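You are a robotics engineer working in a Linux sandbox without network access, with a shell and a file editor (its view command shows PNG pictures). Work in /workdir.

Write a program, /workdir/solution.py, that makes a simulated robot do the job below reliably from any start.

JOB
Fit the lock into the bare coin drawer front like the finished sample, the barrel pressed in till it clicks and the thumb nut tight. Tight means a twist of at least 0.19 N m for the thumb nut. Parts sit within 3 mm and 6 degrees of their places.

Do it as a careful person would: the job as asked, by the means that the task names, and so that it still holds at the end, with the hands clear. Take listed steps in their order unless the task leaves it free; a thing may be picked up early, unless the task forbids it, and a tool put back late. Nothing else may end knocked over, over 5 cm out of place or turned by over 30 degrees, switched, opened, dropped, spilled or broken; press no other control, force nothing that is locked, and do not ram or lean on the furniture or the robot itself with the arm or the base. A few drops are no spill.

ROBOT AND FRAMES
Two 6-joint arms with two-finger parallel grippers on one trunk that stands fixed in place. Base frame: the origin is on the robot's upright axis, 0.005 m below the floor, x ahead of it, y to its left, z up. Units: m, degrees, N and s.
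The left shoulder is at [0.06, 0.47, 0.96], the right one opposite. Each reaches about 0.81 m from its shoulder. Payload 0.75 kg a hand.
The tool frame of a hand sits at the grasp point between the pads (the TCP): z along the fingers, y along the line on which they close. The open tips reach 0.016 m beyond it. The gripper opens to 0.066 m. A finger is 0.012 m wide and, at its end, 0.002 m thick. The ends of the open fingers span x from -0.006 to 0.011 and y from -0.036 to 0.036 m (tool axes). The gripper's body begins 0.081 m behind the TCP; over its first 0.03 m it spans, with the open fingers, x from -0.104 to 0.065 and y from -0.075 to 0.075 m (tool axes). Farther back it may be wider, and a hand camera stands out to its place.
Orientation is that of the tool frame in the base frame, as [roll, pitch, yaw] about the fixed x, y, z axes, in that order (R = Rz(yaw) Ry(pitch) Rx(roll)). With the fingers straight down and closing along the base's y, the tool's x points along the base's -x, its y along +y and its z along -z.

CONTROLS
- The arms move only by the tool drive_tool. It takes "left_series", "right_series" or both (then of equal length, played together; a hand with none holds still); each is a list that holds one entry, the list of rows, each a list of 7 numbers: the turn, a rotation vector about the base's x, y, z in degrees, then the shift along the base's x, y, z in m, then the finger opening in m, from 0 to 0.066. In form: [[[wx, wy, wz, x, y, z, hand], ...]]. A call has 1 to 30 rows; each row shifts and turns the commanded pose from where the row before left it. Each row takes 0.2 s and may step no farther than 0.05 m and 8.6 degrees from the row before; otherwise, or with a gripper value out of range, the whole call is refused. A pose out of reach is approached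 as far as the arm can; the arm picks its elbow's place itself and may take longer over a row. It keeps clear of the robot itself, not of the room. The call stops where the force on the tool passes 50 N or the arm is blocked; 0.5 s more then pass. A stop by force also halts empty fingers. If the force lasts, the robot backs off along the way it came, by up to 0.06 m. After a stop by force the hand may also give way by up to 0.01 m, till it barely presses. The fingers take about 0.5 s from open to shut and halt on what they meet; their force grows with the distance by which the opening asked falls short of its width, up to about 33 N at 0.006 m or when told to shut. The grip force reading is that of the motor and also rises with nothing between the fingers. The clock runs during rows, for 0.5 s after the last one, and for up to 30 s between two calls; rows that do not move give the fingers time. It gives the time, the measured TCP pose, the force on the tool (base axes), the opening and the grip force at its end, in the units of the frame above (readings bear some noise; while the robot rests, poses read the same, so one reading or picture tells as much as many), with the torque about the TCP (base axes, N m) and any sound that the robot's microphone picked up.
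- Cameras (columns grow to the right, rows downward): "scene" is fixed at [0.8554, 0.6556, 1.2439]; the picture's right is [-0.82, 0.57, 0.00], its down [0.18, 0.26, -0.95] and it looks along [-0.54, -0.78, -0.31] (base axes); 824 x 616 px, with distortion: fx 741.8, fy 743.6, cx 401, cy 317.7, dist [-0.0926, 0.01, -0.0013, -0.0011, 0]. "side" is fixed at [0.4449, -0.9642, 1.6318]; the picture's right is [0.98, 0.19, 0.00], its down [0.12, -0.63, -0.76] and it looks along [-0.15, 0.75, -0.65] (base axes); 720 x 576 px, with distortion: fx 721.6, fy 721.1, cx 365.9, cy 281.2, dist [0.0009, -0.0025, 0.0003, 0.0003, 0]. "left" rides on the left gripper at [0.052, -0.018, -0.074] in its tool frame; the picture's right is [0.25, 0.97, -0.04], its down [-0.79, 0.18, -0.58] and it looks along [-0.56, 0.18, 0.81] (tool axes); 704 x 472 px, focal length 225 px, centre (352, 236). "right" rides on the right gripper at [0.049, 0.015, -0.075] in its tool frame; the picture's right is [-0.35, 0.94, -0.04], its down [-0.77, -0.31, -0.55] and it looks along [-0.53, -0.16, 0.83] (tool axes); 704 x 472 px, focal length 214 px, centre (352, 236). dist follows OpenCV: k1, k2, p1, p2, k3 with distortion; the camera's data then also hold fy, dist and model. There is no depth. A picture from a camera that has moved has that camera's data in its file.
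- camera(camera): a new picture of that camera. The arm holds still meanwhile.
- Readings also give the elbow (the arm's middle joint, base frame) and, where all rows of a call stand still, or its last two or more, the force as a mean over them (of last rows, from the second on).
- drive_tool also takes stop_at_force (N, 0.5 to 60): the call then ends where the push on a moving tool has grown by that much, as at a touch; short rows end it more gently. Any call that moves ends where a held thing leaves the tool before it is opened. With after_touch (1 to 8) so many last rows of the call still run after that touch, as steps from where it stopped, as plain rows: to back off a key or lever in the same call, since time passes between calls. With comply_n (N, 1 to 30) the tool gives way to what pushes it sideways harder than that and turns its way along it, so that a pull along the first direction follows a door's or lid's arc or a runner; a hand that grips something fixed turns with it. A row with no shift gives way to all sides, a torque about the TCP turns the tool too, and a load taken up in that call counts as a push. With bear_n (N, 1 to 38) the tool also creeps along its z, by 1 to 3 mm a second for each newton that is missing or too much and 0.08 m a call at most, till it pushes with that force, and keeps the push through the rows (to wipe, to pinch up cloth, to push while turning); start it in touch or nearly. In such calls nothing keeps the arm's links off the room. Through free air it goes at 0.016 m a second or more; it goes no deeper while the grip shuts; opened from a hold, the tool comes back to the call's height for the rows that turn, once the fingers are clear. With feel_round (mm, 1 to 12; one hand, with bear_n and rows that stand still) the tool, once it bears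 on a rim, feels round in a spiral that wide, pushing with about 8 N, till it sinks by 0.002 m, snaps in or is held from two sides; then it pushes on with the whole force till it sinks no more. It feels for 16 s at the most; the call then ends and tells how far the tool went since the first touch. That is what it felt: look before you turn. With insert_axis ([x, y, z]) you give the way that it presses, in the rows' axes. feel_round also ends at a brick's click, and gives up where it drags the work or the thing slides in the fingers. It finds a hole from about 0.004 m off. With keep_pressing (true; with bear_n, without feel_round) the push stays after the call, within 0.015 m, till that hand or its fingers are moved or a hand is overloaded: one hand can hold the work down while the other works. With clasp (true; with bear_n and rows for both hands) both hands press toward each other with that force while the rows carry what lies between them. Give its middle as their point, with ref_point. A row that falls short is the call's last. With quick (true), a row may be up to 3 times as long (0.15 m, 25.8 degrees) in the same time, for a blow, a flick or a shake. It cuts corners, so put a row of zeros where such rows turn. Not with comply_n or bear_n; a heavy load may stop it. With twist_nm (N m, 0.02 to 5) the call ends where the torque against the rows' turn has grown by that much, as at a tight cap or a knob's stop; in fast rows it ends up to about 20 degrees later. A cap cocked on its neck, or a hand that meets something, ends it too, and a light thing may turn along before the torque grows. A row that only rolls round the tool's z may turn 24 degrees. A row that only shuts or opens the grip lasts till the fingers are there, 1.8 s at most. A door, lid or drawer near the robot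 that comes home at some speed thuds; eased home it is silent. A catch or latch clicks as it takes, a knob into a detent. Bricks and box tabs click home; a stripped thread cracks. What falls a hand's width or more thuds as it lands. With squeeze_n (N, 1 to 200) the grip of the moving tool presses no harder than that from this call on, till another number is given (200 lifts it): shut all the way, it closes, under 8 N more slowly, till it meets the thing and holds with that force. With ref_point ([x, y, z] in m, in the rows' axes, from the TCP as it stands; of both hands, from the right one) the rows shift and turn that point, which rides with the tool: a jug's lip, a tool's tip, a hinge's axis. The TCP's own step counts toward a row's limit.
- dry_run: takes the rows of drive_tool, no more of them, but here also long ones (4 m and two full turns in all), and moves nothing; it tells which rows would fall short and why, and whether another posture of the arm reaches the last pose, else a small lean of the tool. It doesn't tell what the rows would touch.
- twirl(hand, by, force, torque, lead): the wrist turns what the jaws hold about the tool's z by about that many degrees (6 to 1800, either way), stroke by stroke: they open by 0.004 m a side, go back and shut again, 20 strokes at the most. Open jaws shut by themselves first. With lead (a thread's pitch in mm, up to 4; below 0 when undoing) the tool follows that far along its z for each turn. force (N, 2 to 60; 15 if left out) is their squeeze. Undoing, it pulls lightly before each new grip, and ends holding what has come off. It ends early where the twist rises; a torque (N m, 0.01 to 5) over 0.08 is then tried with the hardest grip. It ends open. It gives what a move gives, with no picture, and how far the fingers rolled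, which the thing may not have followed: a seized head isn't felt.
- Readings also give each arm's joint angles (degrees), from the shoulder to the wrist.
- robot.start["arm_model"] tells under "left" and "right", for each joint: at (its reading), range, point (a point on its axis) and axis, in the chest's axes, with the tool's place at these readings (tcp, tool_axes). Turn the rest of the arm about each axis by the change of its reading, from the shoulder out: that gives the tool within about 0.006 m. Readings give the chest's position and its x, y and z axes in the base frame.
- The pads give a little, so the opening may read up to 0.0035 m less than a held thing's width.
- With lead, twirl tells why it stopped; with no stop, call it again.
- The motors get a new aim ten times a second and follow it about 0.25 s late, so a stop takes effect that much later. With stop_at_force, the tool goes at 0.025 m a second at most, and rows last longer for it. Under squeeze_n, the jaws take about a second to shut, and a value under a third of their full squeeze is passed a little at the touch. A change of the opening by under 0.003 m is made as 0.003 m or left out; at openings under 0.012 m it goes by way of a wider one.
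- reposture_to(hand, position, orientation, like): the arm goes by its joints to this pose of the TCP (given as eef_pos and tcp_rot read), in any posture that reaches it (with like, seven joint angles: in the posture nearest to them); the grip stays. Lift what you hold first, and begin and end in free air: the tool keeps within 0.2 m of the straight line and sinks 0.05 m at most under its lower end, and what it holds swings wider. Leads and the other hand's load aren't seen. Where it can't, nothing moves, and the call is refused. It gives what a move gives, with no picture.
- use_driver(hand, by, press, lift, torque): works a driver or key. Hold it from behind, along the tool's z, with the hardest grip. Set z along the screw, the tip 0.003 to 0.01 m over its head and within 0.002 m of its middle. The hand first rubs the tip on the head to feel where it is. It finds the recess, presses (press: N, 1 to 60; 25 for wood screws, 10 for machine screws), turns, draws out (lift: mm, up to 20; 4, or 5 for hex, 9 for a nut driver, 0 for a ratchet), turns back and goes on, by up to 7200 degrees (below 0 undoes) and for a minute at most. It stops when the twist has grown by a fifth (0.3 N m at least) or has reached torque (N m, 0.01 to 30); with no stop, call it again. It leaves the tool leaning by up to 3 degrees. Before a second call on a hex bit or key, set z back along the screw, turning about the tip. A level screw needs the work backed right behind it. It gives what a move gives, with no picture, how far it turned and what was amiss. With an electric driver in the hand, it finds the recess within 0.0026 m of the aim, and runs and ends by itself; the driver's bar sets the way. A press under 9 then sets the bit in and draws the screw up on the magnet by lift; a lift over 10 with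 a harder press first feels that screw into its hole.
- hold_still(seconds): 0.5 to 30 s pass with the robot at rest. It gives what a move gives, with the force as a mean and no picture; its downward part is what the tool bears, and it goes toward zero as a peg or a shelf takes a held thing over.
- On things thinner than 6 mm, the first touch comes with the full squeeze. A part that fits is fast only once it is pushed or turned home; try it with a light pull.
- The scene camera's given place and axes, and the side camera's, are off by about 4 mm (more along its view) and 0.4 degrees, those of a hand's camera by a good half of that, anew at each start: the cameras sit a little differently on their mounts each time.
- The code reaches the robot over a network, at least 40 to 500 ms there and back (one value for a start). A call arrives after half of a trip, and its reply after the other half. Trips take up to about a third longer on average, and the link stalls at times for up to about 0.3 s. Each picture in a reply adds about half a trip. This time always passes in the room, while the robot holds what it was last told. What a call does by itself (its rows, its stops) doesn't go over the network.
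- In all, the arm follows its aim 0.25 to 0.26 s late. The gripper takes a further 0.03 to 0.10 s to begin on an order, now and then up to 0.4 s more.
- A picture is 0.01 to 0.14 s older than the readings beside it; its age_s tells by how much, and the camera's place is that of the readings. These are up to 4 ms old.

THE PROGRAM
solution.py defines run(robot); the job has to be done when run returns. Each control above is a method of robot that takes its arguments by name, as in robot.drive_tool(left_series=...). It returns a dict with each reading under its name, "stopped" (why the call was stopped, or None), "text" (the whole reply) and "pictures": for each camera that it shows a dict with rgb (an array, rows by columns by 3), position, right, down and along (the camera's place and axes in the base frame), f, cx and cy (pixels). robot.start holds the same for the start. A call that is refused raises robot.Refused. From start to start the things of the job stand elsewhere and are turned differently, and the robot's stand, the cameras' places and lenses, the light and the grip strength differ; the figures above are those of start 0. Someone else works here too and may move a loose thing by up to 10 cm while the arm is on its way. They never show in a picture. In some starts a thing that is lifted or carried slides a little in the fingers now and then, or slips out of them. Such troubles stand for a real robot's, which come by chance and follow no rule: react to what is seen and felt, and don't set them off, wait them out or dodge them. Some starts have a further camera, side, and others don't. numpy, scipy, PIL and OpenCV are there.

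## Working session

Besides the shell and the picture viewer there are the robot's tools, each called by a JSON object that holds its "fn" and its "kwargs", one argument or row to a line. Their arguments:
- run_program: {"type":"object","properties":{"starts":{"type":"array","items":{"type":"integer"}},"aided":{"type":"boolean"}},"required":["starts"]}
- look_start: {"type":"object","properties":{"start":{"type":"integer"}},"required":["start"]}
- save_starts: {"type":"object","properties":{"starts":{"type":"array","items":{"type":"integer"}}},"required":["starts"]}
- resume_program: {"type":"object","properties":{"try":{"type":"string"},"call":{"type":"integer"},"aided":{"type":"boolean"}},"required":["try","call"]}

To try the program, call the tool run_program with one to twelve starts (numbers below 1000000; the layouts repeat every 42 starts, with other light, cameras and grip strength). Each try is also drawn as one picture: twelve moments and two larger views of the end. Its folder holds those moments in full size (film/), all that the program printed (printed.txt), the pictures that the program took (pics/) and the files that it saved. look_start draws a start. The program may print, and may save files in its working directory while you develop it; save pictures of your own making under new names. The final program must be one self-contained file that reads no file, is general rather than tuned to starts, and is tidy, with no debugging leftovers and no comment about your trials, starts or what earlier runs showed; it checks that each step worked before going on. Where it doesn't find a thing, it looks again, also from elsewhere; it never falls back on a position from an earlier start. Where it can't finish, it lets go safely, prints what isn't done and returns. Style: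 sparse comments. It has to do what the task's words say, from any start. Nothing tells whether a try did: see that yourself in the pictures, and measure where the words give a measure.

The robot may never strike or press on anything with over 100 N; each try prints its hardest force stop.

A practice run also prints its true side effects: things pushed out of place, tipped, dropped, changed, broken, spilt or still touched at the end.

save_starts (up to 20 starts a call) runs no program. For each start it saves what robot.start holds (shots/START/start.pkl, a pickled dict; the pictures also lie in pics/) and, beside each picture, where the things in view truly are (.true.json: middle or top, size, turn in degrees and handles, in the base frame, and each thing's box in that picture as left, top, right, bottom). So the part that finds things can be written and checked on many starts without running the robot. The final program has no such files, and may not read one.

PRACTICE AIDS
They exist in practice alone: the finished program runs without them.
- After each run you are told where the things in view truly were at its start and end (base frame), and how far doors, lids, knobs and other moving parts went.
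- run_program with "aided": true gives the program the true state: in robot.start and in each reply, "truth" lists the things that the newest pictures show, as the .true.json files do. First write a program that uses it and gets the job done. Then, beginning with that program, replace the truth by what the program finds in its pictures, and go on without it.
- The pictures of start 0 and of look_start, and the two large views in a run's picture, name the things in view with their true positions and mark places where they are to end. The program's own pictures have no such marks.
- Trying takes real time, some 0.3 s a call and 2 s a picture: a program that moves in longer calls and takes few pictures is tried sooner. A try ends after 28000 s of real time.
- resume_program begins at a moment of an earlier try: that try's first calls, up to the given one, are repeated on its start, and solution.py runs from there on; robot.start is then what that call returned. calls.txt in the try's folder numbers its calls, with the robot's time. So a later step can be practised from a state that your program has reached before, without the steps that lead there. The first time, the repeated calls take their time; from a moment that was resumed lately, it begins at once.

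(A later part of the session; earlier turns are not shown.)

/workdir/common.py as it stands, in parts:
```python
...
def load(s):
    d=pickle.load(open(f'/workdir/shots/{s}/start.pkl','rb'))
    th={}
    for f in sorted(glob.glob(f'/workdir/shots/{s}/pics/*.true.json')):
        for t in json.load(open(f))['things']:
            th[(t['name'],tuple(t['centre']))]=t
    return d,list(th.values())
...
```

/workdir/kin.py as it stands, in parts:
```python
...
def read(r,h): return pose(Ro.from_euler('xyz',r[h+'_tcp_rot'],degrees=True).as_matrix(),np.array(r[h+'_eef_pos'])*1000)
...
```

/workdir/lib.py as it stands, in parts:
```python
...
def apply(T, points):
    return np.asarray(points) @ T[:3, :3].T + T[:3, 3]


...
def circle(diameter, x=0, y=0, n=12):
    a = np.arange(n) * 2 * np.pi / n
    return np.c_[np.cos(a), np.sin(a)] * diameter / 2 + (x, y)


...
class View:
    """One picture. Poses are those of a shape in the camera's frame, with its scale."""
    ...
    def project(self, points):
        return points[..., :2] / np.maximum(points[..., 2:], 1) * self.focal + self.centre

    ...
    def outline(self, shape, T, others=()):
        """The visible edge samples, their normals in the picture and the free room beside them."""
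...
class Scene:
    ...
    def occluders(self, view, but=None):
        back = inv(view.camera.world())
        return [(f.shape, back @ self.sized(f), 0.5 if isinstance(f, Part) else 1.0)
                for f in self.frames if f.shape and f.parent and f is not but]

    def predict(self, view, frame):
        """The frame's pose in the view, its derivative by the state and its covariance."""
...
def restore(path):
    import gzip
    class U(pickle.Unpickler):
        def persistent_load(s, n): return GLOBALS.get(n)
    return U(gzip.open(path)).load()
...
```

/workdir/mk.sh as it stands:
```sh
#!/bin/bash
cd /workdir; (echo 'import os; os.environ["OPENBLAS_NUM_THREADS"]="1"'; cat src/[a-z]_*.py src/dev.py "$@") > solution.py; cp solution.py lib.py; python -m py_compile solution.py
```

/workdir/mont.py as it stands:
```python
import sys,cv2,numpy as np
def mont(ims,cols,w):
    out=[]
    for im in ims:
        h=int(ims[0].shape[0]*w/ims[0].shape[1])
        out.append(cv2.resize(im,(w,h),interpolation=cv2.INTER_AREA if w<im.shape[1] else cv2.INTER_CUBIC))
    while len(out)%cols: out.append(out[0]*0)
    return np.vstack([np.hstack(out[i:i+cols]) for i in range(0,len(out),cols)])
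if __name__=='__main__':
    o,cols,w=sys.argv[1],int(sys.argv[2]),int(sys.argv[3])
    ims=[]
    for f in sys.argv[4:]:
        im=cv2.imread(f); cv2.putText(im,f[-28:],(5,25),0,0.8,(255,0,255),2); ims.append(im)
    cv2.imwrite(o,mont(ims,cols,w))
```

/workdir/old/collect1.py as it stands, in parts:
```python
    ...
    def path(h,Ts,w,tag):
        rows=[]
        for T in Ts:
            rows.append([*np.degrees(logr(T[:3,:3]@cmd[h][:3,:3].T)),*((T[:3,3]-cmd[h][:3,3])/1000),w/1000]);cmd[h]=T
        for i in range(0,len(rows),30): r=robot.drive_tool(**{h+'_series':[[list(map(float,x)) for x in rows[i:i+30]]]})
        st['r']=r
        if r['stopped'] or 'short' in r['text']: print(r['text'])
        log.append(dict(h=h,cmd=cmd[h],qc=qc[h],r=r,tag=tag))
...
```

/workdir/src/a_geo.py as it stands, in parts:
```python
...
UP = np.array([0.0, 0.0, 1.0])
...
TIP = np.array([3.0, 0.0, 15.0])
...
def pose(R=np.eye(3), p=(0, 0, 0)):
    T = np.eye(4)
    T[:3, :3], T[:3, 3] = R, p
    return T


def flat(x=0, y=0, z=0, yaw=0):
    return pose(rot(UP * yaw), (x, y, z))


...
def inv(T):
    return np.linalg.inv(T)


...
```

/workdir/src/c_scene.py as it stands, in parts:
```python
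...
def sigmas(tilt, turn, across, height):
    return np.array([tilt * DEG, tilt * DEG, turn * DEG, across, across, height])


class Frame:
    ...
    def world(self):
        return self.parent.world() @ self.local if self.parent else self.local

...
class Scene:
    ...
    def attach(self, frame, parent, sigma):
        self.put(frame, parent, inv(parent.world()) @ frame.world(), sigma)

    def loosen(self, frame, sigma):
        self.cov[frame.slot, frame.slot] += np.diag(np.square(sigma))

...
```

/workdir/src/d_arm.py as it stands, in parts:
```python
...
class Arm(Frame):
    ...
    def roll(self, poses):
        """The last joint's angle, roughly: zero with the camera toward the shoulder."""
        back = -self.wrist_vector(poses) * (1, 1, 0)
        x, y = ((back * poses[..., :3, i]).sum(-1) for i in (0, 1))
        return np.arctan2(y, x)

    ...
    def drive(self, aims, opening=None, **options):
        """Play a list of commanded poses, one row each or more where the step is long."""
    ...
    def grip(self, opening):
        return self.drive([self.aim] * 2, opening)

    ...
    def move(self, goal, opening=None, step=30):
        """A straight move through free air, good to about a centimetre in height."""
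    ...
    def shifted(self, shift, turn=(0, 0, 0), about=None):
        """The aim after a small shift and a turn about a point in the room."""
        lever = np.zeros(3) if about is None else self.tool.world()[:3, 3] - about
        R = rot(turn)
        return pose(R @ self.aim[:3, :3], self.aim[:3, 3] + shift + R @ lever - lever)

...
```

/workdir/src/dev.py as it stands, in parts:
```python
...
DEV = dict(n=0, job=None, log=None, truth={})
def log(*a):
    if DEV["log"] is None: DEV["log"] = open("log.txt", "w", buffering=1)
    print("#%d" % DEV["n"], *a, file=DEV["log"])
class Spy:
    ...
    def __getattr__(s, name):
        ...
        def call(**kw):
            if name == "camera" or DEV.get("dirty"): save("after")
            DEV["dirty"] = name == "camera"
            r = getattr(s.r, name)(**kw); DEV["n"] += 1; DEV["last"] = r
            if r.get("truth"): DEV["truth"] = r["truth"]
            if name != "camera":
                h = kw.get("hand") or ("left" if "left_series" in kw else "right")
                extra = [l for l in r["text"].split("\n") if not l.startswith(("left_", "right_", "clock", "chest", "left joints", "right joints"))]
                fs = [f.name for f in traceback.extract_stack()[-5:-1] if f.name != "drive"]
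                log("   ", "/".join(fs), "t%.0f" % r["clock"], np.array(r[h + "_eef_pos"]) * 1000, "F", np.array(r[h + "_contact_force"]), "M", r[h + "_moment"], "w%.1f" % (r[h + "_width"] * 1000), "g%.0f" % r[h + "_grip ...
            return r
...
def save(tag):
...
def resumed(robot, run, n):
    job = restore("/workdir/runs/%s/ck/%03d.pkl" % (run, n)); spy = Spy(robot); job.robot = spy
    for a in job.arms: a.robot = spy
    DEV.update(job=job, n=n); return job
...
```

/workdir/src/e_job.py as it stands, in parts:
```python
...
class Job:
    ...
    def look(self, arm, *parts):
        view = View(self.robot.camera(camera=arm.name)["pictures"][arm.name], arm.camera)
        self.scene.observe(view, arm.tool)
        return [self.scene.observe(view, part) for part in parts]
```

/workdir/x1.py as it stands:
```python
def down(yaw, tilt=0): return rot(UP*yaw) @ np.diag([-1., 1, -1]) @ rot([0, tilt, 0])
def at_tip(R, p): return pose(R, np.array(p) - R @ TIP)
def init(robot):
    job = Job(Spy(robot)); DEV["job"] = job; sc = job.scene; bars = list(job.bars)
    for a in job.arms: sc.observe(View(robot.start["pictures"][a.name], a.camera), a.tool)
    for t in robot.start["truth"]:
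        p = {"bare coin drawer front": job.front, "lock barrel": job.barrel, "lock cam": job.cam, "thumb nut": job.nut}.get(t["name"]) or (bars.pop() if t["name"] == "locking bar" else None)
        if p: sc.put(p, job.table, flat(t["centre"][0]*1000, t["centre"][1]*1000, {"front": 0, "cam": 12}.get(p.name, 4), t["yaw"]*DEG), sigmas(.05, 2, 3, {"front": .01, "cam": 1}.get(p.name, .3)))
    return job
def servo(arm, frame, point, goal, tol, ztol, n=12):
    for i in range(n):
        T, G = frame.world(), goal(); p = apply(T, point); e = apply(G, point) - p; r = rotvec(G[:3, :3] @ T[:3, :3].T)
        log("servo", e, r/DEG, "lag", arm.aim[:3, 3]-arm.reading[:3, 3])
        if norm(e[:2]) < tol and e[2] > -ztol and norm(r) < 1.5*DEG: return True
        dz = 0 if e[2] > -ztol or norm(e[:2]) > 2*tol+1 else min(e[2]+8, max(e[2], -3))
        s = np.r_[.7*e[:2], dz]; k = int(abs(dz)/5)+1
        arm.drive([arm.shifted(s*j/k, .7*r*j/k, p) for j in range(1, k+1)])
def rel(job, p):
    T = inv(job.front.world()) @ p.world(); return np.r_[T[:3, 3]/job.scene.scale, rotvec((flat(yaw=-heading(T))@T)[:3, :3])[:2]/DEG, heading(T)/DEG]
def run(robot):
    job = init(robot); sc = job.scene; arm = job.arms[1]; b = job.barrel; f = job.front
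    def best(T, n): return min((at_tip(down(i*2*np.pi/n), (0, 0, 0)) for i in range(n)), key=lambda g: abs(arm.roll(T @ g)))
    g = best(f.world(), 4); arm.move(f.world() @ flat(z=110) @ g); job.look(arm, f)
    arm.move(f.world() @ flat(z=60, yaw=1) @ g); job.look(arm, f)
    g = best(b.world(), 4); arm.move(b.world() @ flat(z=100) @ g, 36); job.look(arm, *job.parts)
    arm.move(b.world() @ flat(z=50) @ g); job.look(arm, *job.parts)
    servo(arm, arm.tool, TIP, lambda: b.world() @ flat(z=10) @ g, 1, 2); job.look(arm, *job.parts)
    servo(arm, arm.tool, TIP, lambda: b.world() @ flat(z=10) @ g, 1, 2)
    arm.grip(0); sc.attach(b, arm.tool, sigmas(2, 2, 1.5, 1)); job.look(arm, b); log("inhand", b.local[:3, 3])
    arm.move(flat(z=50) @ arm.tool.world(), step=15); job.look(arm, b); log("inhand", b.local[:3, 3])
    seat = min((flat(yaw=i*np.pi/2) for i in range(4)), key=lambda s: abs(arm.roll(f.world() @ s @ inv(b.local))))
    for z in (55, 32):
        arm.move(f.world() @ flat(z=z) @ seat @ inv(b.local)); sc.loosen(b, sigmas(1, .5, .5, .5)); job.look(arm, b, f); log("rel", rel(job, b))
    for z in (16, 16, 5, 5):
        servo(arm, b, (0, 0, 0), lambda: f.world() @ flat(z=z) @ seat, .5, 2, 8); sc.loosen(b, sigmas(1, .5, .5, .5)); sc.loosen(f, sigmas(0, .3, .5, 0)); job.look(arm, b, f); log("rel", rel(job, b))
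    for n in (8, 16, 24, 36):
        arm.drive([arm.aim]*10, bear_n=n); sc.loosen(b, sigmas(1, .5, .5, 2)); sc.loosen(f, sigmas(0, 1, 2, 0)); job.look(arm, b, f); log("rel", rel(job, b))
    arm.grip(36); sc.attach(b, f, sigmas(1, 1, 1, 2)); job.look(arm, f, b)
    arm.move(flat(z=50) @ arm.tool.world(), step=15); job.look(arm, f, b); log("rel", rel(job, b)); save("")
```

```bash
cd /workdir && cat > ov.py <<'E'
"""ov.py RUN call call ... : overlays of the filter's state after each picture"""
import sys,glob,json
from lib import *
from mont import mont
def pic(run,n):
    f=glob.glob(f'/workdir/runs/{run}/pics/{n:03d}_*.png')[0];c=json.load(open(f[:-3]+'json'));c['rgb']=cv2.imread(f)[...,::-1];return f.split('_')[-1][:-4],c
def state(run,n,after=True):
    ns=sorted(int(f[-7:-4]) for f in glob.glob(f'/workdir/runs/{run}/ck/*.pkl'));m=([k for k in ns if k>=n]+[ns[-1]])[0] if after else n-1
    job=restore(f'/workdir/runs/{run}/ck/{m:03d}.pkl');name,c=pic(run,n);return job,View(c,[f for f in job.scene.frames if f.name==name][0]),c
def draw(job,v,c,box=(200,70,300,200),s=2):
    o=cv2.warpAffine(c['rgb'][...,::-1],np.array([[s,0,-s*box[0]],[0,s,-s*box[1]]],float),(int(box[2]*s),int(box[3]*s)),flags=cv2.INTER_CUBIC)
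    for f in job.scene.frames:
        if f.shape and f.parent:
            T=job.scene.predict(v,f)[0];e=v.outline(f.shape,T,job.scene.occluders(v,f))[0]
            for p in (v.project(apply(T,e[:,:3]))-box[:2])*s: cv2.circle(o,tuple((p*16).astype(int)),10,(255,0,255) if f.name=='front' else (255,200,0),-1,cv2.LINE_AA,4)
    return o
if __name__=='__main__':
    a=sys.argv[1:];kw={};cols=3
    if a[0]=='-f': a=a[1:];kw=dict(box=(0,0,704,472),s=1);cols=2
    if a[0]=='-z': a=a[1:];kw=dict(box=(270,130,165,130),s=4);cols=2
    run=glob.glob('runs/*'+a[0].replace('/','_start'))[0][5:];ims=[]
    for n in map(int,a[1:]):
        o=draw(*state(run,n),**kw);cv2.putText(o,str(n),(5,22),0,.7,(0,0,255),2);ims.append(o)
    cv2.imwrite('tmp/a.png',mont(ims,min(cols,len(ims)),ims[0].shape[1]))
E
grep -v "fingers" runs/010_start14/log.txt | cut -c1-200
```

```text
#1     <module>/run/move t4 [426.8 -95.5 987.7] F [-10.3 -10.6  -3.7] M [0.23, -0.08, -0.03] w66.0 g0
#2       see right front 0.53 d [ 1.3 -0.1 -0.8] [-3.5  4.6 -7.2] k0.980
#3     <module>/run/move t11 [425.6 -92.0 932.0] F [2.5 1.3 3.7] M [-0.24, 0.09, 0.01] w66.0 g0
#4     <module>/run/move t11 [425.1 -92.7 928.4] F [3.1 3.3 3.1] M [-0.1, 0.22, -0.03] w66.0 g0
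#5       see right front 0.51 d [-0.6 -0.0  0.2] [ 3.0 -1.9 10.8] k0.931
#6     <module>/run/move t18 [ 421.2 -297.8  989.6] F [ 9.0  3.7 -0.7] M [0.12, -0.21, -0.01] w36.0 g0
#7     <module>/run/move t19 [ 420.8 -298.7  989.2] F [9.7 3.7 0.5] M [0.13, -0.1, -0.04] w36.0 g0
#8       see right barrel 0.56 d [-0.0 -0.5 -0.4] [ 1.2 -0.5 -0.1] k0.932
#8       see right bar 0.57 d [ 0.2  0.1 -0.4] [0.1 0.5 0.1] k0.930
#8       see right cam 0.61 d [-0.0 -0.1  0.7] [-0.4 -0.4  0.4] k0.930
#8       see right nut 0.40 d [0.3 0.1 0.0] [ 0.4 -0.3 -1.0] k0.926
#9     <module>/run/move t21 [ 418.1 -301.0  942.2] F [0.8 0.5 3.2] M [-0.04, 0.27, 0.0] w36.0 g0
#10       see right barrel 0.51 d [ 0.3  0.1 -0.2] [-0.2  0.6 -0.3] k0.927
#10       see right bar 0.53 d [-0.0  0.1  0.2] [-0.2  0.1 -0.9] k0.929
#10       see right cam 0.60 d [-0.0 -0.1  0.2] [-0.0  0.0  0.9] k0.928
#10       see right nut 0.37 d [ 0.2  0.1 -0.1] [-0.3 -0.2 -0.7] k0.927
#10 servo [  0.7   1.4 -50.9] [ 0.1 -0.1 -0.4] lag [ 0.5  0.5 -4.0]
#11     <module>/run/servo t24 [ 419.4 -300.0  898.9] F [1.1 0.7 4.5] M [-0.08, 0.25, 0.0] w36.0 g0
#11 servo [-0.4  0.6 -7.4] [0.0 0.3 0.1] lag [-0.3  0.4 -3.6]
#12     <module>/run/servo t24 [ 419.2 -300.4  895.4] F [1.7 0.7 3.8] M [-0.04, 0.26, -0.06] w36.0 g0
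#12 servo [-0.2  1.0 -3.8] [0.0 0.3 0.2] lag [-0.4  1.2 -3.1]
#13     <module>/run/servo t25 [ 418.8 -300.7  891.0] F [-1.6 -1.2  2.1] M [-0.08, 0.18, -0.06] w36.0 g0
#13 servo [0.4 1.4 0.5] [ 0.3 -0.3  0.2] lag [-0.1  2.3 -1.7]
#14     <module>/run/servo t26 [ 417.8 -299.1  890.4] F [-3.8 -1.7  2.3] M [-0.2, 0.18, 0.02] w36.0 g0
#14 servo [ 1.4 -0.3  1.1] [-0.1 -0.5 -0.3] lag [ 1.1  1.6 -1.1]
#15     <module>/run/servo t27 [ 419.7 -299.6  890.0] F [-0.9 -0.4  2.8] M [-0.17, 0.21, -0.02] w36.0 g0
#15 servo [-0.6  0.3  1.6] [ 0.1  0.1 -0.2] lag [ 0.1  1.9 -0.7]
#16       see right barrel 0.50 d [ 0.2 -0.2  0.0] [-0.4  0.8 -0.6] k0.929
#16       see right cam 0.60 d [0.0 0.1 0.2] [ 0.4  0.2 -0.8] k0.931
#16       see right nut 0.30 --
#16 servo [-0.7  1.2  0.6] [ 0.3 -0.1 -0.0] lag [ 0.1  1.9 -0.7]
#17     <module>/run/servo t28 [ 420.4 -299.2  890.0] F [2.6 1.2 3.4] M [-0.19, 0.2, 0.06] w36.0 g0
#17 servo [-1.4  0.8  0.6] [ 0.1  0.0 -0.0] lag [-1.0  2.3 -0.7]
#18     <module>/run/servo t29 [ 420.0 -299.4  889.7] F [2.6 1.9 2.6] M [-0.1, 0.05, 0.05] w36.0 g0
#18 servo [-1.0  0.9  1.0] [ 0.1  0.0 -0.0] lag [-1.6  3.0 -0.4]
#19     <module>/run/servo t30 [ 419.0 -298.7  889.0] F [3.1 1.6 1.7] M [-0.14, 0.17, 0.07] w36.0 g0
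#19 servo [0.1 0.2 1.7] [ 0.2 -0.1 -0.0] lag [-1.3  2.9  0.3]
#20     <module>/run/grip t31 [ 419.0 -298.7  888.8] F [5.7 2.3 4.3] M [-0.23, 0.33, 0.04] w17.5 g33
#21       see right barrel 0.50 d [ 0.5 -0.5 -0.2] [ 0.2  0.7 -0.0] k0.930
#21 inhand [ 2.1 -0.2 23.2]
#22     <module>/run/move t33 [ 416.1 -300.8  940.9] F [ 1.7  0.5 -5.8] M [0.03, -0.27, 0.03] w17.5 g33
#23       see right barrel 0.52 d [ 0.1 -0.1 -0.1] [ 0.0  0.1 -0.0] k0.929
#23 inhand [ 2.0 -0.3 23.2]
#24     <module>/run/move t36 [427.2 -95.5 943.2] F [-9.9 -9.8 -3.0] M [0.26, -0.13, 0.02] w17.5 g33
#25       see right barrel 0.51 d [ 0.4  0.2 -0.2] [ 0.1  0.2 -0.2] k0.929
#25       see right front 0.47 d [ 0.1  0.0 -0.1] [-0.2  0.7  0.7] k0.928
#25 rel [ 2.3  1.5 59.8  0.9 -0.4 89.6]
#26     <module>/run/move t37 [428.4 -92.2 926.5] F [0.5 0.8 2.4] M [-0.18, 0.24, -0.03] w17.5 g32
#27       see right barrel 0.51 d [ 0.0  0.1 -0.2] [ 0.0  0.1 -0.1] k0.928
#27       see right front 0.47 d [-0.0 -0.0  0.1] [-0.5 -0.3 -0.2] k0.928
#27 rel [-0.5  2.8 41.8  0.6 -0.3 89.6]
#27 servo [ -2.6  -0.3 -22.8] [-0.6  0.4  0.4] lag [-1.1 -0.2 -0.8]
#28     <module>/run/servo t38 [427.4 -93.4 923.7] F [-1.9 -1.2  0.5] M [0.15, -0.16, -0.03] w17.5 g33
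#28 servo [ -1.4   1.1 -20.1] [-0.1 -0.1  0.3] lag [-1.8  0.9  2.0]
#29     <module>/run/servo t40 [426.0 -91.9 913.7] F [0.3 0.1 2.5] M [-0.13, 0.27, 0.0] w17.5 g33
#29 servo [  0.0  -0.2 -10.1] [ 0.2 -0.1 -0.1] lag [-1.4  0.3 -0.1]
#30     <module>/run/servo t40 [426.3 -91.4 911.1] F [0.9 1.8 3.5] M [-0.17, 0.23, 0.01] w17.5 g33
#30 servo [-0.3 -0.7 -7.5] [ 0.1  0.0 -0.1] lag [-1.7 -0.4 -0.5]
#31     <module>/run/servo t41 [425.6 -92.4 906.6] F [0.9 1.6 3.7] M [-0.11, 0.25, -0.01] w17.5 g34
#31 servo [ 0.5  0.3 -3.0] [ 0.2 -0.1 -0.1] lag [-1.2  0.0  1.0]
#32     <module>/run/servo t42 [425.4 -92.3 902.9] F [2.4 2.2 2.9] M [-0.15, 0.23, -0.01] w17.5 g33
#32 servo [0.6 0.2 0.7] [ 0.1  0.1 -0.0] lag [-0.7  0.1  1.7]
#33     <module>/run/servo t43 [425.1 -91.9 902.6] F [-3.0 -3.8  1.1] M [-0.13, 0.01, 0.01] w17.5 g33
#33 servo [ 1.0 -0.2  1.0] [ 0.0  0.0 -0.0] lag [ 0.1 -0.1  2.0]
#34     <module>/run/servo t44 [425.1 -91.9 902.6] F [-2.3 -3.0  1.1] M [-0.16, 0.02, 0.01] w17.5 g33
#34 servo [ 1.0 -0.2  1.0] [ 0.0  0.0 -0.0] lag [ 0.7 -0.3  2.0]
#35     <module>/run/servo t44 [425.0 -92.1 901.6] F [-6.0 -6.9  0.0] M [-0.07, -0.07, 0.04] w17.5 g32
#36       see right barrel 0.51 d [-0.7 -0.1 -0.1] [-0.0 -0.3 -0.1] k0.928
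#36       see right front 0.45 d [ 0.2 -0.0  0.2] [-0.2 -0.2 -0.7] k0.929
#36 rel [ 0.4 -0.9 15.6 -0.7  0.2 89.8]
#36 servo [0.8 0.3 1.5] [ 0.7 -0.2  0.2] lag [ 1.5 -0.3  3.0]
#37     <module>/run/servo t45 [426.2 -91.0 901.2] F [1.8 2.7 1.6] M [-0.25, 0.14, 0.03] w17.5 g33
#37 servo [-0.4 -1.0  2.0] [ 0.2 -0.1  0.3] lag [ 0.8 -1.3  3.4]
#38     <module>/run/servo t46 [426.1 -91.8 900.9] F [4.0 4.4 2.0] M [-0.24, 0.14, -0.05] w17.5 g33
#38 servo [-0.3 -0.1  2.3] [ 0.3 -0.2  0.2] lag [ 0.6 -1.2  3.7]
#39       see right barrel 0.49 d [-0.2 -0.2 -0.1] [ 0.1 -0.1 -0.0] k0.929
#39       see right front 0.46 d [ 0.1 -0.0  0.0] [ 0.0  0.1 -0.1] k0.929
#39 rel [-0.1  0.3 14.8 -0.5  0.1 89.6]
#39 servo [-0.3 -0.1 -8.8] [ 0.5 -0.1  0.4] lag [ 0.6 -1.2  3.7]
#40     <module>/run/servo t47 [426.1 -92.1 896.7] F [7.7 8.4 5.2] M [-0.26, 0.15, 0.05] w17.5 g33
#40 servo [-0.3  0.1 -4.5] [ 0.2 -0.1 -0.3] lag [ 0.4 -1.1  4.9]
#41     <module>/run/servo t48 [426.2 -91.9 896.1] F [7.9 7.1 7.9] M [-0.14, 0.26, 0.0] w17.5 g33
#41 servo [-0.5 -0.3 -3.9] [-0.2  0.3 -0.1] lag [ 0.0 -1.3  2.6]
#42     <module>/run/servo t49 [426.2 -91.9 896.0] F [ 6.6  6.8 10.3] M [-0.21, 0.28, -0.02] w17.5 g33
#42 servo [-0.6 -0.3 -3.8] [-0.3  0.4 -0.0] lag [-0.3 -1.5 -0.4]
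#43     <module>/run/servo t50 [426.2 -91.9 896.0] F [2.0 0.9 8.9] M [-0.22, 0.14, 0.01] w17.5 g33
#43 servo [-0.6 -0.3 -3.8] [-0.3  0.4 -0.0] lag [-0.6 -1.6 -3.4]
#44     <module>/run/servo t50 [426.1 -91.8 896.0] F [-5.7 -6.2  9.2] M [0.09, -0.03, -0.03] w17.5 g33
#44 servo [-0.5 -0.4 -3.8] [-0.3  0.4 -0.0] lag [-0.7 -1.8 -6.4]
#45     <module>/run/servo t51 [426.2 -91.9 896.0] F [-0.5 -0.8 11.4] M [-0.32, 0.16, 0.0] w17.5 g33
#45 servo [-0.5 -0.4 -3.8] [-0.5  0.2 -0.0] lag [-1.1 -1.9 -9.4]
#46     <module>/run/servo t52 [426.0 -92.1 895.6] F [-4.8 -5.2 13.6] M [-0.21, 0.27, -0.02] w17.5 g33
#46 servo [-0.3 -0.2 -3.4] [-0.5  0.2  0.4] lag [ -1.2  -1.9 -12.0]
#47     <module>/run/servo t53 [425.8 -91.9 894.4] F [-6.8 -8.2 15.2] M [0.16, -0.08, 0.0] w17.5 g34
#48       see right barrel 0.50 d [-0.0 -0.2 -0.1] [ 0.1 -0.0  0.0] k0.929
#48       see right front 0.49 d [0.0 0.0 0.1] [ 0.3 -0.4 -0.5] k0.930
#48 rel [-0.7  0.6  8.2  0.3 -0.5 89.5]
#48 servo [-0.6 -0.6 -2.6] [-0.2  0.5  0.5] lag [ -1.1  -2.1 -13.8]
#49     <module>/run/servo t54 [425.8 -91.8 894.1] F [-7.3 -8.3 16.8] M [-0.06, -0.04, -0.02] w17.5 g32
#49 servo [-0.6 -0.6 -2.3] [-0.1  0.4  0.3] lag [ -1.4  -2.5 -16.1]
#50     <module>/run/servo t55 [425.8 -91.7 894.0] F [-8.6 -8.3 17.2] M [0.08, -0.12, -0.02] w17.5 g33
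#50 servo [-0.5 -0.7 -2.1] [-0.0  0.3  0.1] lag [ -1.7  -3.1 -18.2]
#51     <module>/run/servo t55 [425.8 -91.7 893.9] F [-1.7 -0.9 20.7] M [-0.31, 0.3, -0.07] w17.5 g33
#51 servo [-0.5 -0.7 -2.0] [-0.0  0.3 -0.0] lag [ -2.0  -3.5 -20.3]
#52     <module>/run/servo t56 [426.1 -91.7 893.5] F [-8.6 -9.5 19.8] M [-0.01, -0.08, -0.03] w17.5 g33
#52 servo [-0.7 -0.8 -1.6] [-0.2  0.0 -0.4] lag [ -2.5  -4.0 -21.9]
#53     <module>/run/servo t57 [426.1 -91.6 893.5] F [-0.2 -1.1 24.1] M [-0.26, 0.32, 0.02] w17.5 g33
#53 servo [-0.7 -0.9 -1.6] [-0.2  0.0 -0.4] lag [ -3.0  -4.6 -21.9]
#54     <module>/run/servo t58 [426.1 -91.9 890.5] F [ 1.3  3.1 22.1] M [-0.14, 0.12, 0.0] w17.5 g33 !! None ['heard: snap']
#54 servo [-0.7 -0.5  1.4] [-0.2  0.1 -0.2] lag [ -3.5  -4.9 -18.9]
#55     <module>/run/servo t58 [426.1 -91.9 890.5] F [-6.0 -7.3 16.3] M [0.38, -0.34, 0.03] w17.5 g33
#55 servo [-0.6 -0.6  1.4] [-0.2 -0.0 -0.2] lag [ -3.9  -5.2 -18.9]
#56     <module>/run/servo t59 [426.1 -91.9 890.5] F [-6.1 -6.5 16.6] M [0.34, -0.2, 0.0] w17.5 g33
#57       see right barrel 0.49 d [ 0.2  0.1 -0.0] [-0.1  0.0  0.1] k0.930
#57       see right front 0.50 d [ 0.1 -0.0  0.1] [0.0 0.1 0.1] k0.930
#57 rel [-0.6  0.5  3.8  0.3  0.2 90.1]
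#58     _run_code/<module>/run t62 [426.0 -92.0 890.6] F [-0.6  0.1  9.8] M [0.24, -0.26, 0.05] w17.5 g33
#59       see right barrel 0.49 d [ 0.1 -0.1 -0.0] [ 0.0 -0.0  0.1] k0.930
#59       see right front 0.51 d [ 0.1 -0.0  0.0] [ 0.1 -0.1 -0.0] k0.930
#59 rel [-0.6  0.5  4.1  0.2  0.4 89.9]
#60     _run_code/<module>/run t65 [426.1 -91.9 890.5] F [ 2.0  3.4 17.5] M [0.11, -0.14, 0.04] w17.5 g34
#61       see right barrel 0.49 d [ 0.0 -0.2 -0.0] [ 0.1 -0.0  0.0] k0.930
#61       see right front 0.52 d [ 0.0 -0.0 -0.0] [-0.1  0.1 -0.0] k0.930
#61 rel [-0.6  0.5  4.0  0.2  0.1 89.8]
#62     _run_code/<module>/run t68 [426.1 -91.9 890.4] F [ 2.6  2.7 25.4] M [-0.07, 0.15, 0.04] w17.5 g34
#63       see right barrel 0.49 d [ 0.0 -0.2 -0.0] [0.1 0.0 0.0] k0.930
#63       see right front 0.50 d [0.0 0.0 0.0] [-0.1  0.0 -0.0] k0.930
#63 rel [-0.6  0.7  3.9  0.6 -0.3 89.7]
#64     _run_code/<module>/run t71 [426.3 -91.7 890.2] F [-1.6 -1.2 38.1] M [-0.47, 0.59, -0.01] w17.5 g33
#65       see right barrel 0.48 d [0.1 0.2 0.0] [-0.1  0.1 -0.0] k0.930
#65       see right front 0.50 d [ 0.0 -0.0 -0.0] [-0.3  0.2 -0.1] k0.930
#65 rel [-0.7  0.7  3.8  1.0 -0.3 89.7]
#66     <module>/run/grip t78 [426.4 -91.9 890.6] F [5.8 5.7 3.9] M [-0.17, 0.33, -0.03] w25.9 g0 !! None ["right hand out of reach, approached as far as the arm can: row 1 (row 1: the arm can't take 
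#67       see right front 0.51 d [ 0.0 -0.0 -0.0] [0.2 0.1 0.1] k0.930
#67       see right barrel 0.45 d [-0.0  0.3  0.3] [-0.3 -0.0 -0.1] k0.930
#68     <module>/run/move t80 [ 418.6 -100.8  903.2] F [-6.4 -6.5 -9.0] M [0.2, -0.17, -0.03] w28.1 g0
#69       see right front 0.20 --
#69       see right barrel 0.18 --
#69 rel [-0.5  0.6  4.1  1.0 -0.1 89.9]
```

```bash
cd /workdir && grep "#66" runs/010_start14/log.txt; grep "fingers" runs/010_start14/log.txt | cut -c1-100 | head -8; python ov.py 10/14 21 39 65 67 && cp tmp/a.png tmp/b.png; python ov.py -z 10/14 21 39 65 67
```

```text
#66     <module>/run/grip t78 [426.4 -91.9 890.6] F [5.8 5.7 3.9] M [-0.17, 0.33, -0.03] w25.9 g0 !! None ["right hand out of reach, approached as far as the arm can: row 1 (row 1: the arm can't take that pose from this posture; short by 0.0 m and 4.0 degrees)"]
#0       see left left fingers 0.66 d [ 0.3  0.0 -0.1] [ 1.7 -1.5  0.8] k1.000
#0       see right right fingers 0.71 d [ 0.0  0.0 -0.1] [-2.2 -2.3  7.3] k1.000
#2       see right right fingers 0.78 d [-0.0  0.0 -0.0] [0.0 0.0 0.0] k1.000
#5       see right right fingers 0.73 d [-0.0  0.0 -0.0] [0.0 0.0 0.0] k0.980
#8       see right right fingers 0.66 d [ 0.0 -0.0  0.0] [-0.0 -0.0  0.0] k0.931
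#10       see right right fingers 0.69 d [-0.0 -0.0  0.0] [-0.0 -0.0  0.0] k0.926
#16       see right right fingers 0.71 d [-0.0  0.0  0.0] [-0.0 -0.0  0.0] k0.927
#21       see right right fingers 0.69 d [-0.0  0.0  0.0] [-0.0 -0.0  0.0] k0.931Traceback (most recent call last):
  File "/workdir/ov.py", line 23, in <module>
    o=draw(*state(run,n),**kw);cv2.putText(o,str(n),(5,22),0,.7,(0,0,255),2);ims.append(o)
            ~~~~~^^^^^^^
  File "/workdir/ov.py", line 9, in state
    job=restore(f'/workdir/runs/{run}/ck/{m:03d}.pkl');name,c=pic(run,n);return job,View(c,[f for f in job.scene.frames if f.name==name][0]),c
                                                              ~~~^^^^^^^
  File "/workdir/ov.py", line 6, in pic
    f=glob.glob(f'/workdir/runs/{run}/pics/{n:03d}_*.png')[0];c=json.load(open(f[:-3]+'json'));c['rgb']=cv2.imread(f)[...,::-1];return f.split('_')[-1][:-4],c
      ~~~~~~~~~~~~~~~~~~~~~~~~~~~~~~~~~~~~~~~~~~~~~~~~~~~~^^^
IndexError: list index out of range
Traceback (most recent call last):
  File "/workdir/ov.py", line 23, in <module>
    o=draw(*state(run,n),**kw);cv2.putText(o,str(n),(5,22),0,.7,(0,0,255),2);ims.append(o)
            ~~~~~^^^^^^^
  File "/workdir/ov.py", line 9, in state
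    job=restore(f'/workdir/runs/{run}/ck/{m:03d}.pkl');name,c=pic(run,n);return job,View(c,[f for f in job.scene.frames if f.name==name][0]),c
                                                              ~~~^^^^^^^
  File "/workdir/ov.py", line 6, in pic
    f=glob.glob(f'/workdir/runs/{run}/pics/{n:03d}_*.png')[0];c=json.load(open(f[:-3]+'json'));c['rgb']=cv2.imread(f)[...,::-1];return f.split('_')[-1][:-4],c
      ~~~~~~~~~~~~~~~~~~~~~~~~~~~~~~~~~~~~~~~~~~~~~~~~~~~~^^^
IndexError: list index out of range
```

View /workdir/tmp/a.png

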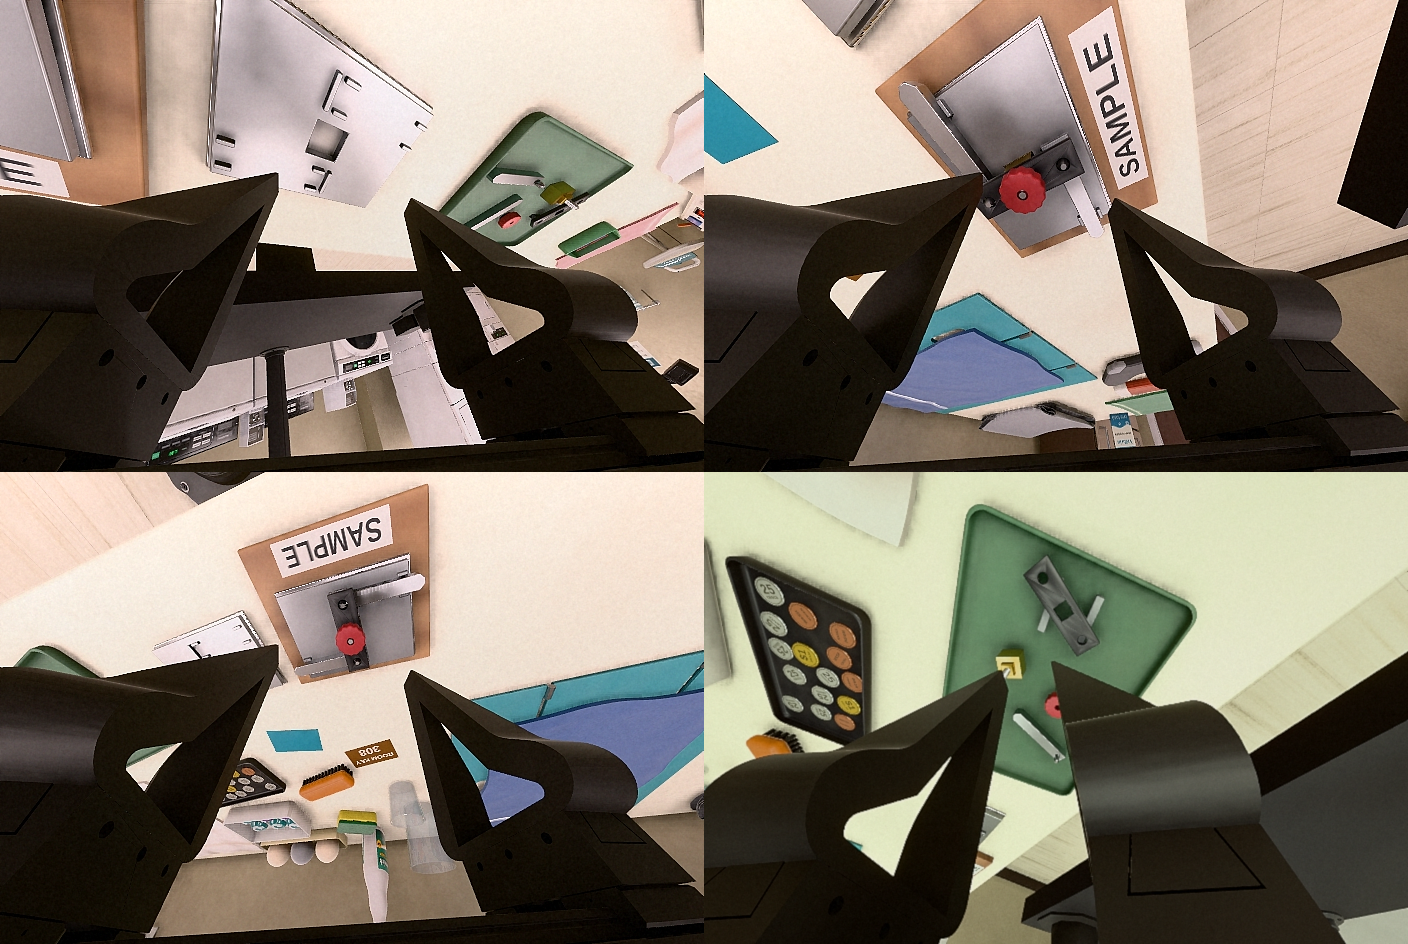

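```bash
cd /workdir && ls runs/010_start14/pics/*.png | xargs -n1 basename | tr '\n' ' '; sed -n '1,8p;56,70p' runs/010_start14/calls.txt; cat runs/010_start14/pics/$(ls runs/010_start14/pics | tail -2 | head -1); df -h /workdir | tail -1; du -sh runs/010_start14
```

```text
000_left.png 000_right.png 000_scene.png 000_side.png 002_right.png 006_right.png 010_right.png 012_right.png 019_right.png 025_right.png 027_right.png 030_right.png 032_right.png 042_right.png 045_right.png 056_right.png 066_right.png 068_right.png 071_right.png 073_right.png 076_right.png 079_right.png 081_right.png 1 3.7 s drive_tool
2 3.8 s camera
3 10.6 s drive_tool
4 11.4 s drive_tool
5 11.5 s camera
6 18.5 s drive_tool
7 19.3 s drive_tool
8 19.4 s camera
56 59.3 s drive_tool
57 59.4 s camera
58 62.1 s drive_tool
59 62.2 s camera
60 65.0 s drive_tool
61 65.1 s camera
62 67.9 s drive_tool
63 68.0 s camera
64 70.7 s drive_tool
65 70.8 s camera
66 77.5 s drive_tool
67 77.5 s camera
68 79.7 s drive_tool
69 79.8 s camera
{"position": [0.3995, -0.1445, 0.9766], "right": [-0.9569, 0.2903, 0.0033], "down": [0.2354, 0.7691, 0.5942], "along": [0.1699, 0.5694, -0.8043], "f": 243.3, "cx": 352.0, "cy": 236.0, "age_s": 0.042}/dev/vda        252G  2.0G   80G   3% /
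16M	runs/010_start14
```

```bash
cd /workdir && python - <<'E'
s=open('src/dev.py').read()
s=s.replace('''            if name != "camera":
''','''            if name == "camera":
                c = dict(r["pictures"][kw["camera"]]); c["rgb"] = cv2.imencode(".png", c["rgb"], [cv2.IMWRITE_PNG_COMPRESSION, 0])[1]; pickle.dump((kw["camera"], c), open("ck/%03d.pic" % DEV["n"], "wb"))
            else:
''')
open('src/dev.py','w').write(s)
s=open('ov.py').read()
s=s.replace("    f=glob.glob(f'/workdir/runs/{run}/pics/{n:03d}_*.png')[0];","""    p=f'/workdir/runs/{run}/ck/{n:03d}.pic'
    if os.path.exists(p): name,c=pickle.load(open(p,'rb'));c['rgb']=cv2.imdecode(c['rgb'],1);return name,c
    i=[int(l.split()[0]) for l in open(f'runs/{run}/calls.txt') if 'camera' in l].index(n)
    f=sorted(glob.glob(f'/workdir/runs/{run}/pics/*.png'))[4+i];""")
open('ov.py','w').write(s)
E
python ov.py -z 10/14 21 39 65 67
```

```text
(no output)
```

View /workdir/tmp/a.png

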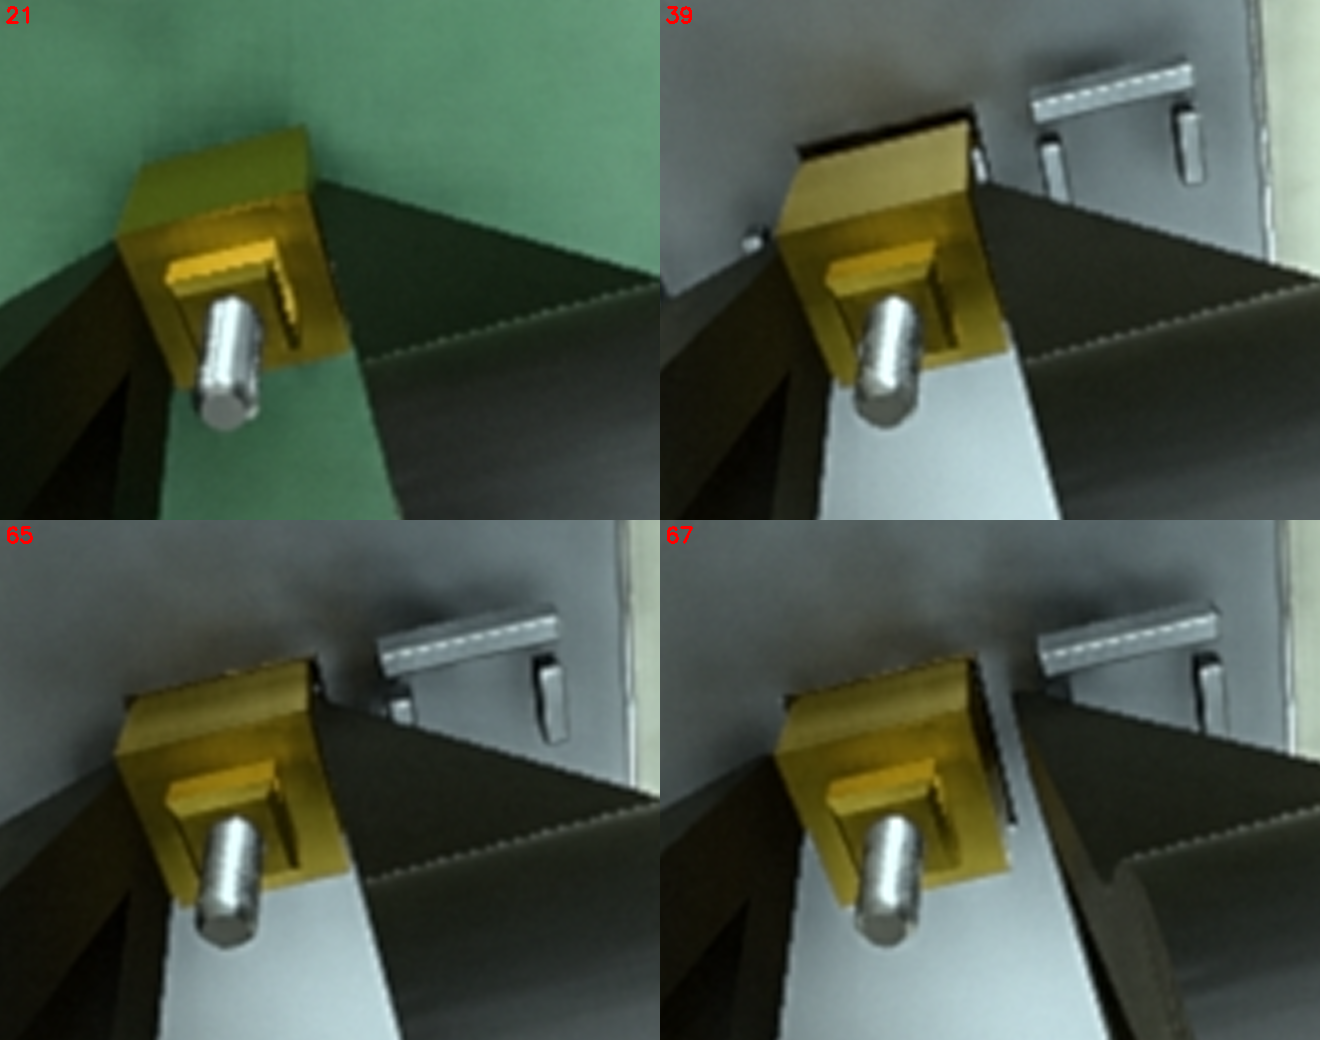

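```bash
cd /workdir && sed -i 's/astype(int)),10,/astype(int)),16,/' ov.py
python - <<'E'
s=open('x1.py').read()
s=s[:s.index('def run(')]
open('x0.py','w').write(s)
open('x2.py','w').write('''
def run(robot):
    job = init(robot); sc = job.scene; arm = job.arms[1]; f = job.front
    def best(T, n): return min((at_tip(down(i*2*np.pi/n), (0, 0, 0)) for i in range(n)), key=lambda g: abs(arm.roll(T @ g)))
    g = best(f.world(), 4); arm.move(f.world() @ flat(z=110) @ g); job.look(arm, f)
    arm.move(f.world() @ flat(z=60, yaw=1) @ g); job.look(arm, f)
    for b, n, gz, seats, entry in ((job.barrel, 4, 10, [flat(z=4, yaw=i*np.pi/2) for i in range(4)], 8), (job.bars[0], 2, 1.5, [flat(31.6, 27.2, 12)], 5), (job.bars[1], 2, 1.5, [flat(-31.6, -27.2, 12, np.pi)], 5), (job.cam, 2, 0, [flat(z=23.4, yaw=i*np.pi) for i in range(2)], 21), (job.nut, 12, 1.5, [flat(z=29, yaw=i*np.pi/6) for i in range(12)], 15)):
        log("=====", b.name)
        g = best(b.world(), n); arm.move(b.world() @ flat(z=90) @ g, b.width+14); job.look(arm, b)
        arm.move(b.world() @ flat(z=40) @ g); s, = job.look(arm, b)
        if s < .3: return
        servo(arm, arm.tool, TIP, lambda: b.world() @ flat(z=gz) @ g, 1, 1.5, 6); job.look(arm, b)
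        servo(arm, arm.tool, TIP, lambda: b.world() @ flat(z=gz) @ g, 1, 1.5, 4)
        arm.grip(0); sc.attach(b, arm.tool, sigmas(2, 2, 1.5, 1))
        arm.move(flat(z=60) @ arm.tool.world(), step=15); job.look(arm, b); log("inhand", b.local[:3, 3], arm.width)
        seat = min(seats, key=lambda s: abs(arm.roll(f.world() @ s @ inv(b.local))))
        def goal(z): return f.world() @ pose(seat[:3, :3], (seat[:3, 3]+UP*z)*sc.scale)
        for z in (55, entry+15):
            arm.move(goal(z) @ inv(b.local)); sc.loosen(b, sigmas(1, .5, .5, .5)); s = job.look(arm, b, f); log("rel", rel(job, b))
        if s[1] < .25: return
        for z in (entry+4, entry+4, max(entry-8, 0), 0):
            servo(arm, b, (0, 0, 0), lambda: goal(z), .5, 2, 6); sc.loosen(b, sigmas(1, .5, .5, .5)); sc.loosen(f, sigmas(0, .3, .5, 0)); job.look(arm, b, f); log("rel", rel(job, b))
        if b is job.barrel:
            for i in range(10):
                if "snap" in arm.drive([arm.shifted(-4*UP)])["text"] or rel(job, b)[2] < 5: break
            arm.drive([pose(arm.aim[:3, :3], np.r_[arm.aim[:2, 3], arm.reading[2, 3]])]*2)
        if b is job.nut: break
        arm.grip(arm.width+6); sc.attach(b, f, sigmas(1, 1, 1, 2))
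        arm.move(flat(z=25) @ arm.tool.world(), step=10); sc.loosen(f, sigmas(0, 1, 2, 0)); job.look(arm, f, b); log("rel free", rel(job, b))
        arm.move(flat(z=45) @ arm.tool.world(), 66); job.look(arm, f, b); log("rel free", rel(job, b))
    save("")
''')
E
./mk.sh x0.py x2.py
```

```text
(no output)
```

{"fn": "run_program", "kwargs": {
  "starts": [14,56],
  "aided": true
}}

```text
start 14: the program ran to its end; ended at 251 s after 244 calls; force stops 0; side effects: cl nut is still touched; picture: runs/011_start14/film.png
truly, at the start (base frame, m): bare coin drawer front middle [0.426, -0.097, 0.868], turned -94.0 degrees; locking bar middle [0.361, -0.23, 0.874], turned 99.0 degrees; locking bar middle [0.409, -0.221, 0.874], turned 89.0 degrees; lock cam middle [0.384, -0.362, 0.875], turned -60.0 degrees; lock barrel middle [0.417, -0.303, 0.883], turned -20.0 degrees; thumb nut middle [0.338, -0.312, 0.871], turned -113.0 degrees; green parts tray middle [0.391, -0.292, 0.867], turned -95.0 degrees; lock sample middle [0.426, 0.202, 0.887], turned -117.0 degrees; laundry token middle [0.579, -0.246, 0.866], turned 95.0 degrees; laundry token middle [0.588, -0.216, 0.866], turned -119.0 degrees; laundry token middle [0.576, -0.188, 0.866], turned 101.0 degrees; laundry token middle [0.62, -0.253, 0.866], turned -50.0 degrees; dollar coin middle [0.588, -0.147, 0.866], turned 116.0 degrees; quarter coin middle [0.609, -0.181, 0.866], turned 131.0 degrees; dollar coin middle [0.63, -0.204, 0.866], turned -87.0 degrees; coin tray middle [0.621, -0.182, 0.868], turned 85.0 degrees
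truly, at the end (base frame, m): bare coin drawer front middle [0.423, -0.102, 0.868], turned -92.0 degrees; locking bar middle [0.399, -0.071, 0.882], turned 87.0 degrees; locking bar middle [0.438, -0.125, 0.882], turned -151.0 degrees; lock cam middle [0.4, -0.351, 0.875], turned -60.0 degrees; lock barrel middle [0.424, -0.101, 0.883], turned -2.0 degrees; thumb nut middle [0.421, -0.102, 0.909], turned -94.0 degrees; dollar coin middle [0.588, -0.147, 0.866], turned 116.0 degrees; laundry token middle [0.599, -0.112, 0.866], turned 173.0 degrees; laundry token middle [0.576, -0.188, 0.866], turned 101.0 degrees; green parts tray middle [0.397, -0.289, 0.867], turned -96.0 degrees; laundry token middle [0.588, -0.216, 0.866], turned -119.0 degrees; quarter coin middle [0.609, -0.181, 0.866], turned 131.0 degrees; quarter coin middle [0.622, -0.149, 0.866], turned 8.0 degrees; quarter coin middle [0.631, -0.116, 0.866], turned 93.0 degrees; room key card middle [0.583, 0.034, 0.861], turned -72.0 degrees; coin tray middle [0.621, -0.182, 0.868], turned 85.0 degrees

start 56: the program ran to its end; ended at 250 s after 237 calls; force stops 1, the hardest at 50 N; side effects: cl nut is still touched; picture: runs/011_start56/film.png
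truly, at the start (base frame, m): bare coin drawer front middle [0.426, -0.097, 0.868], turned -94.0 degrees; locking bar middle [0.361, -0.23, 0.874], turned 99.0 degrees; locking bar middle [0.409, -0.221, 0.874], turned 89.0 degrees; lock cam middle [0.384, -0.362, 0.875], turned -60.0 degrees; lock barrel middle [0.417, -0.303, 0.883], turned -20.0 degrees; thumb nut middle [0.338, -0.312, 0.871], turned -113.0 degrees; green parts tray middle [0.391, -0.292, 0.867], turned -95.0 degrees; lock sample middle [0.426, 0.202, 0.887], turned -117.0 degrees; room key card middle [0.583, 0.034, 0.861], turned -72.0 degrees; room key card middle [0.578, 0.127, 0.861], turned -133.0 degrees; laundry token middle [0.599, -0.112, 0.866], turned 173.0 degrees; dollar coin middle [0.588, -0.147, 0.866], turned 116.0 degrees; laundry token middle [0.576, -0.188, 0.866], turned 101.0 degrees; laundry token middle [0.579, -0.246, 0.866], turned 95.0 degrees; quarter coin middle [0.631, -0.116, 0.866], turned 93.0 degrees; laundry token middle [0.588, -0.216, 0.866], turned -119.0 degrees
truly, at the end (base frame, m): bare coin drawer front middle [0.417, -0.093, 0.868], turned -93.0 degrees; locking bar middle [0.394, -0.063, 0.882], turned 87.0 degrees; locking bar middle [0.429, -0.119, 0.882], turned -158.0 degrees; lock cam middle [0.405, -0.358, 0.875], turned -62.0 degrees; lock barrel middle [0.417, -0.093, 0.883], turned -2.0 degrees; thumb nut middle [0.417, -0.094, 0.9], turned -101.0 degrees; dollar coin middle [0.588, -0.147, 0.866], turned 116.0 degrees; laundry token middle [0.599, -0.112, 0.866], turned 173.0 degrees; laundry token middle [0.576, -0.188, 0.866], turned 101.0 degrees; green parts tray middle [0.411, -0.289, 0.867], turned -97.0 degrees; room key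 card middle [0.583, 0.034, 0.861], turned -72.0 degrees; laundry token middle [0.588, -0.216, 0.866], turned -119.0 degrees; quarter coin middle [0.609, -0.181, 0.866], turned 131.0 degrees; quarter coin middle [0.622, -0.149, 0.866], turned 8.0 degrees; quarter coin middle [0.631, -0.116, 0.866], turned 93.0 degrees; coin tray middle [0.621, -0.182, 0.868], turned 85.0 degrees
```

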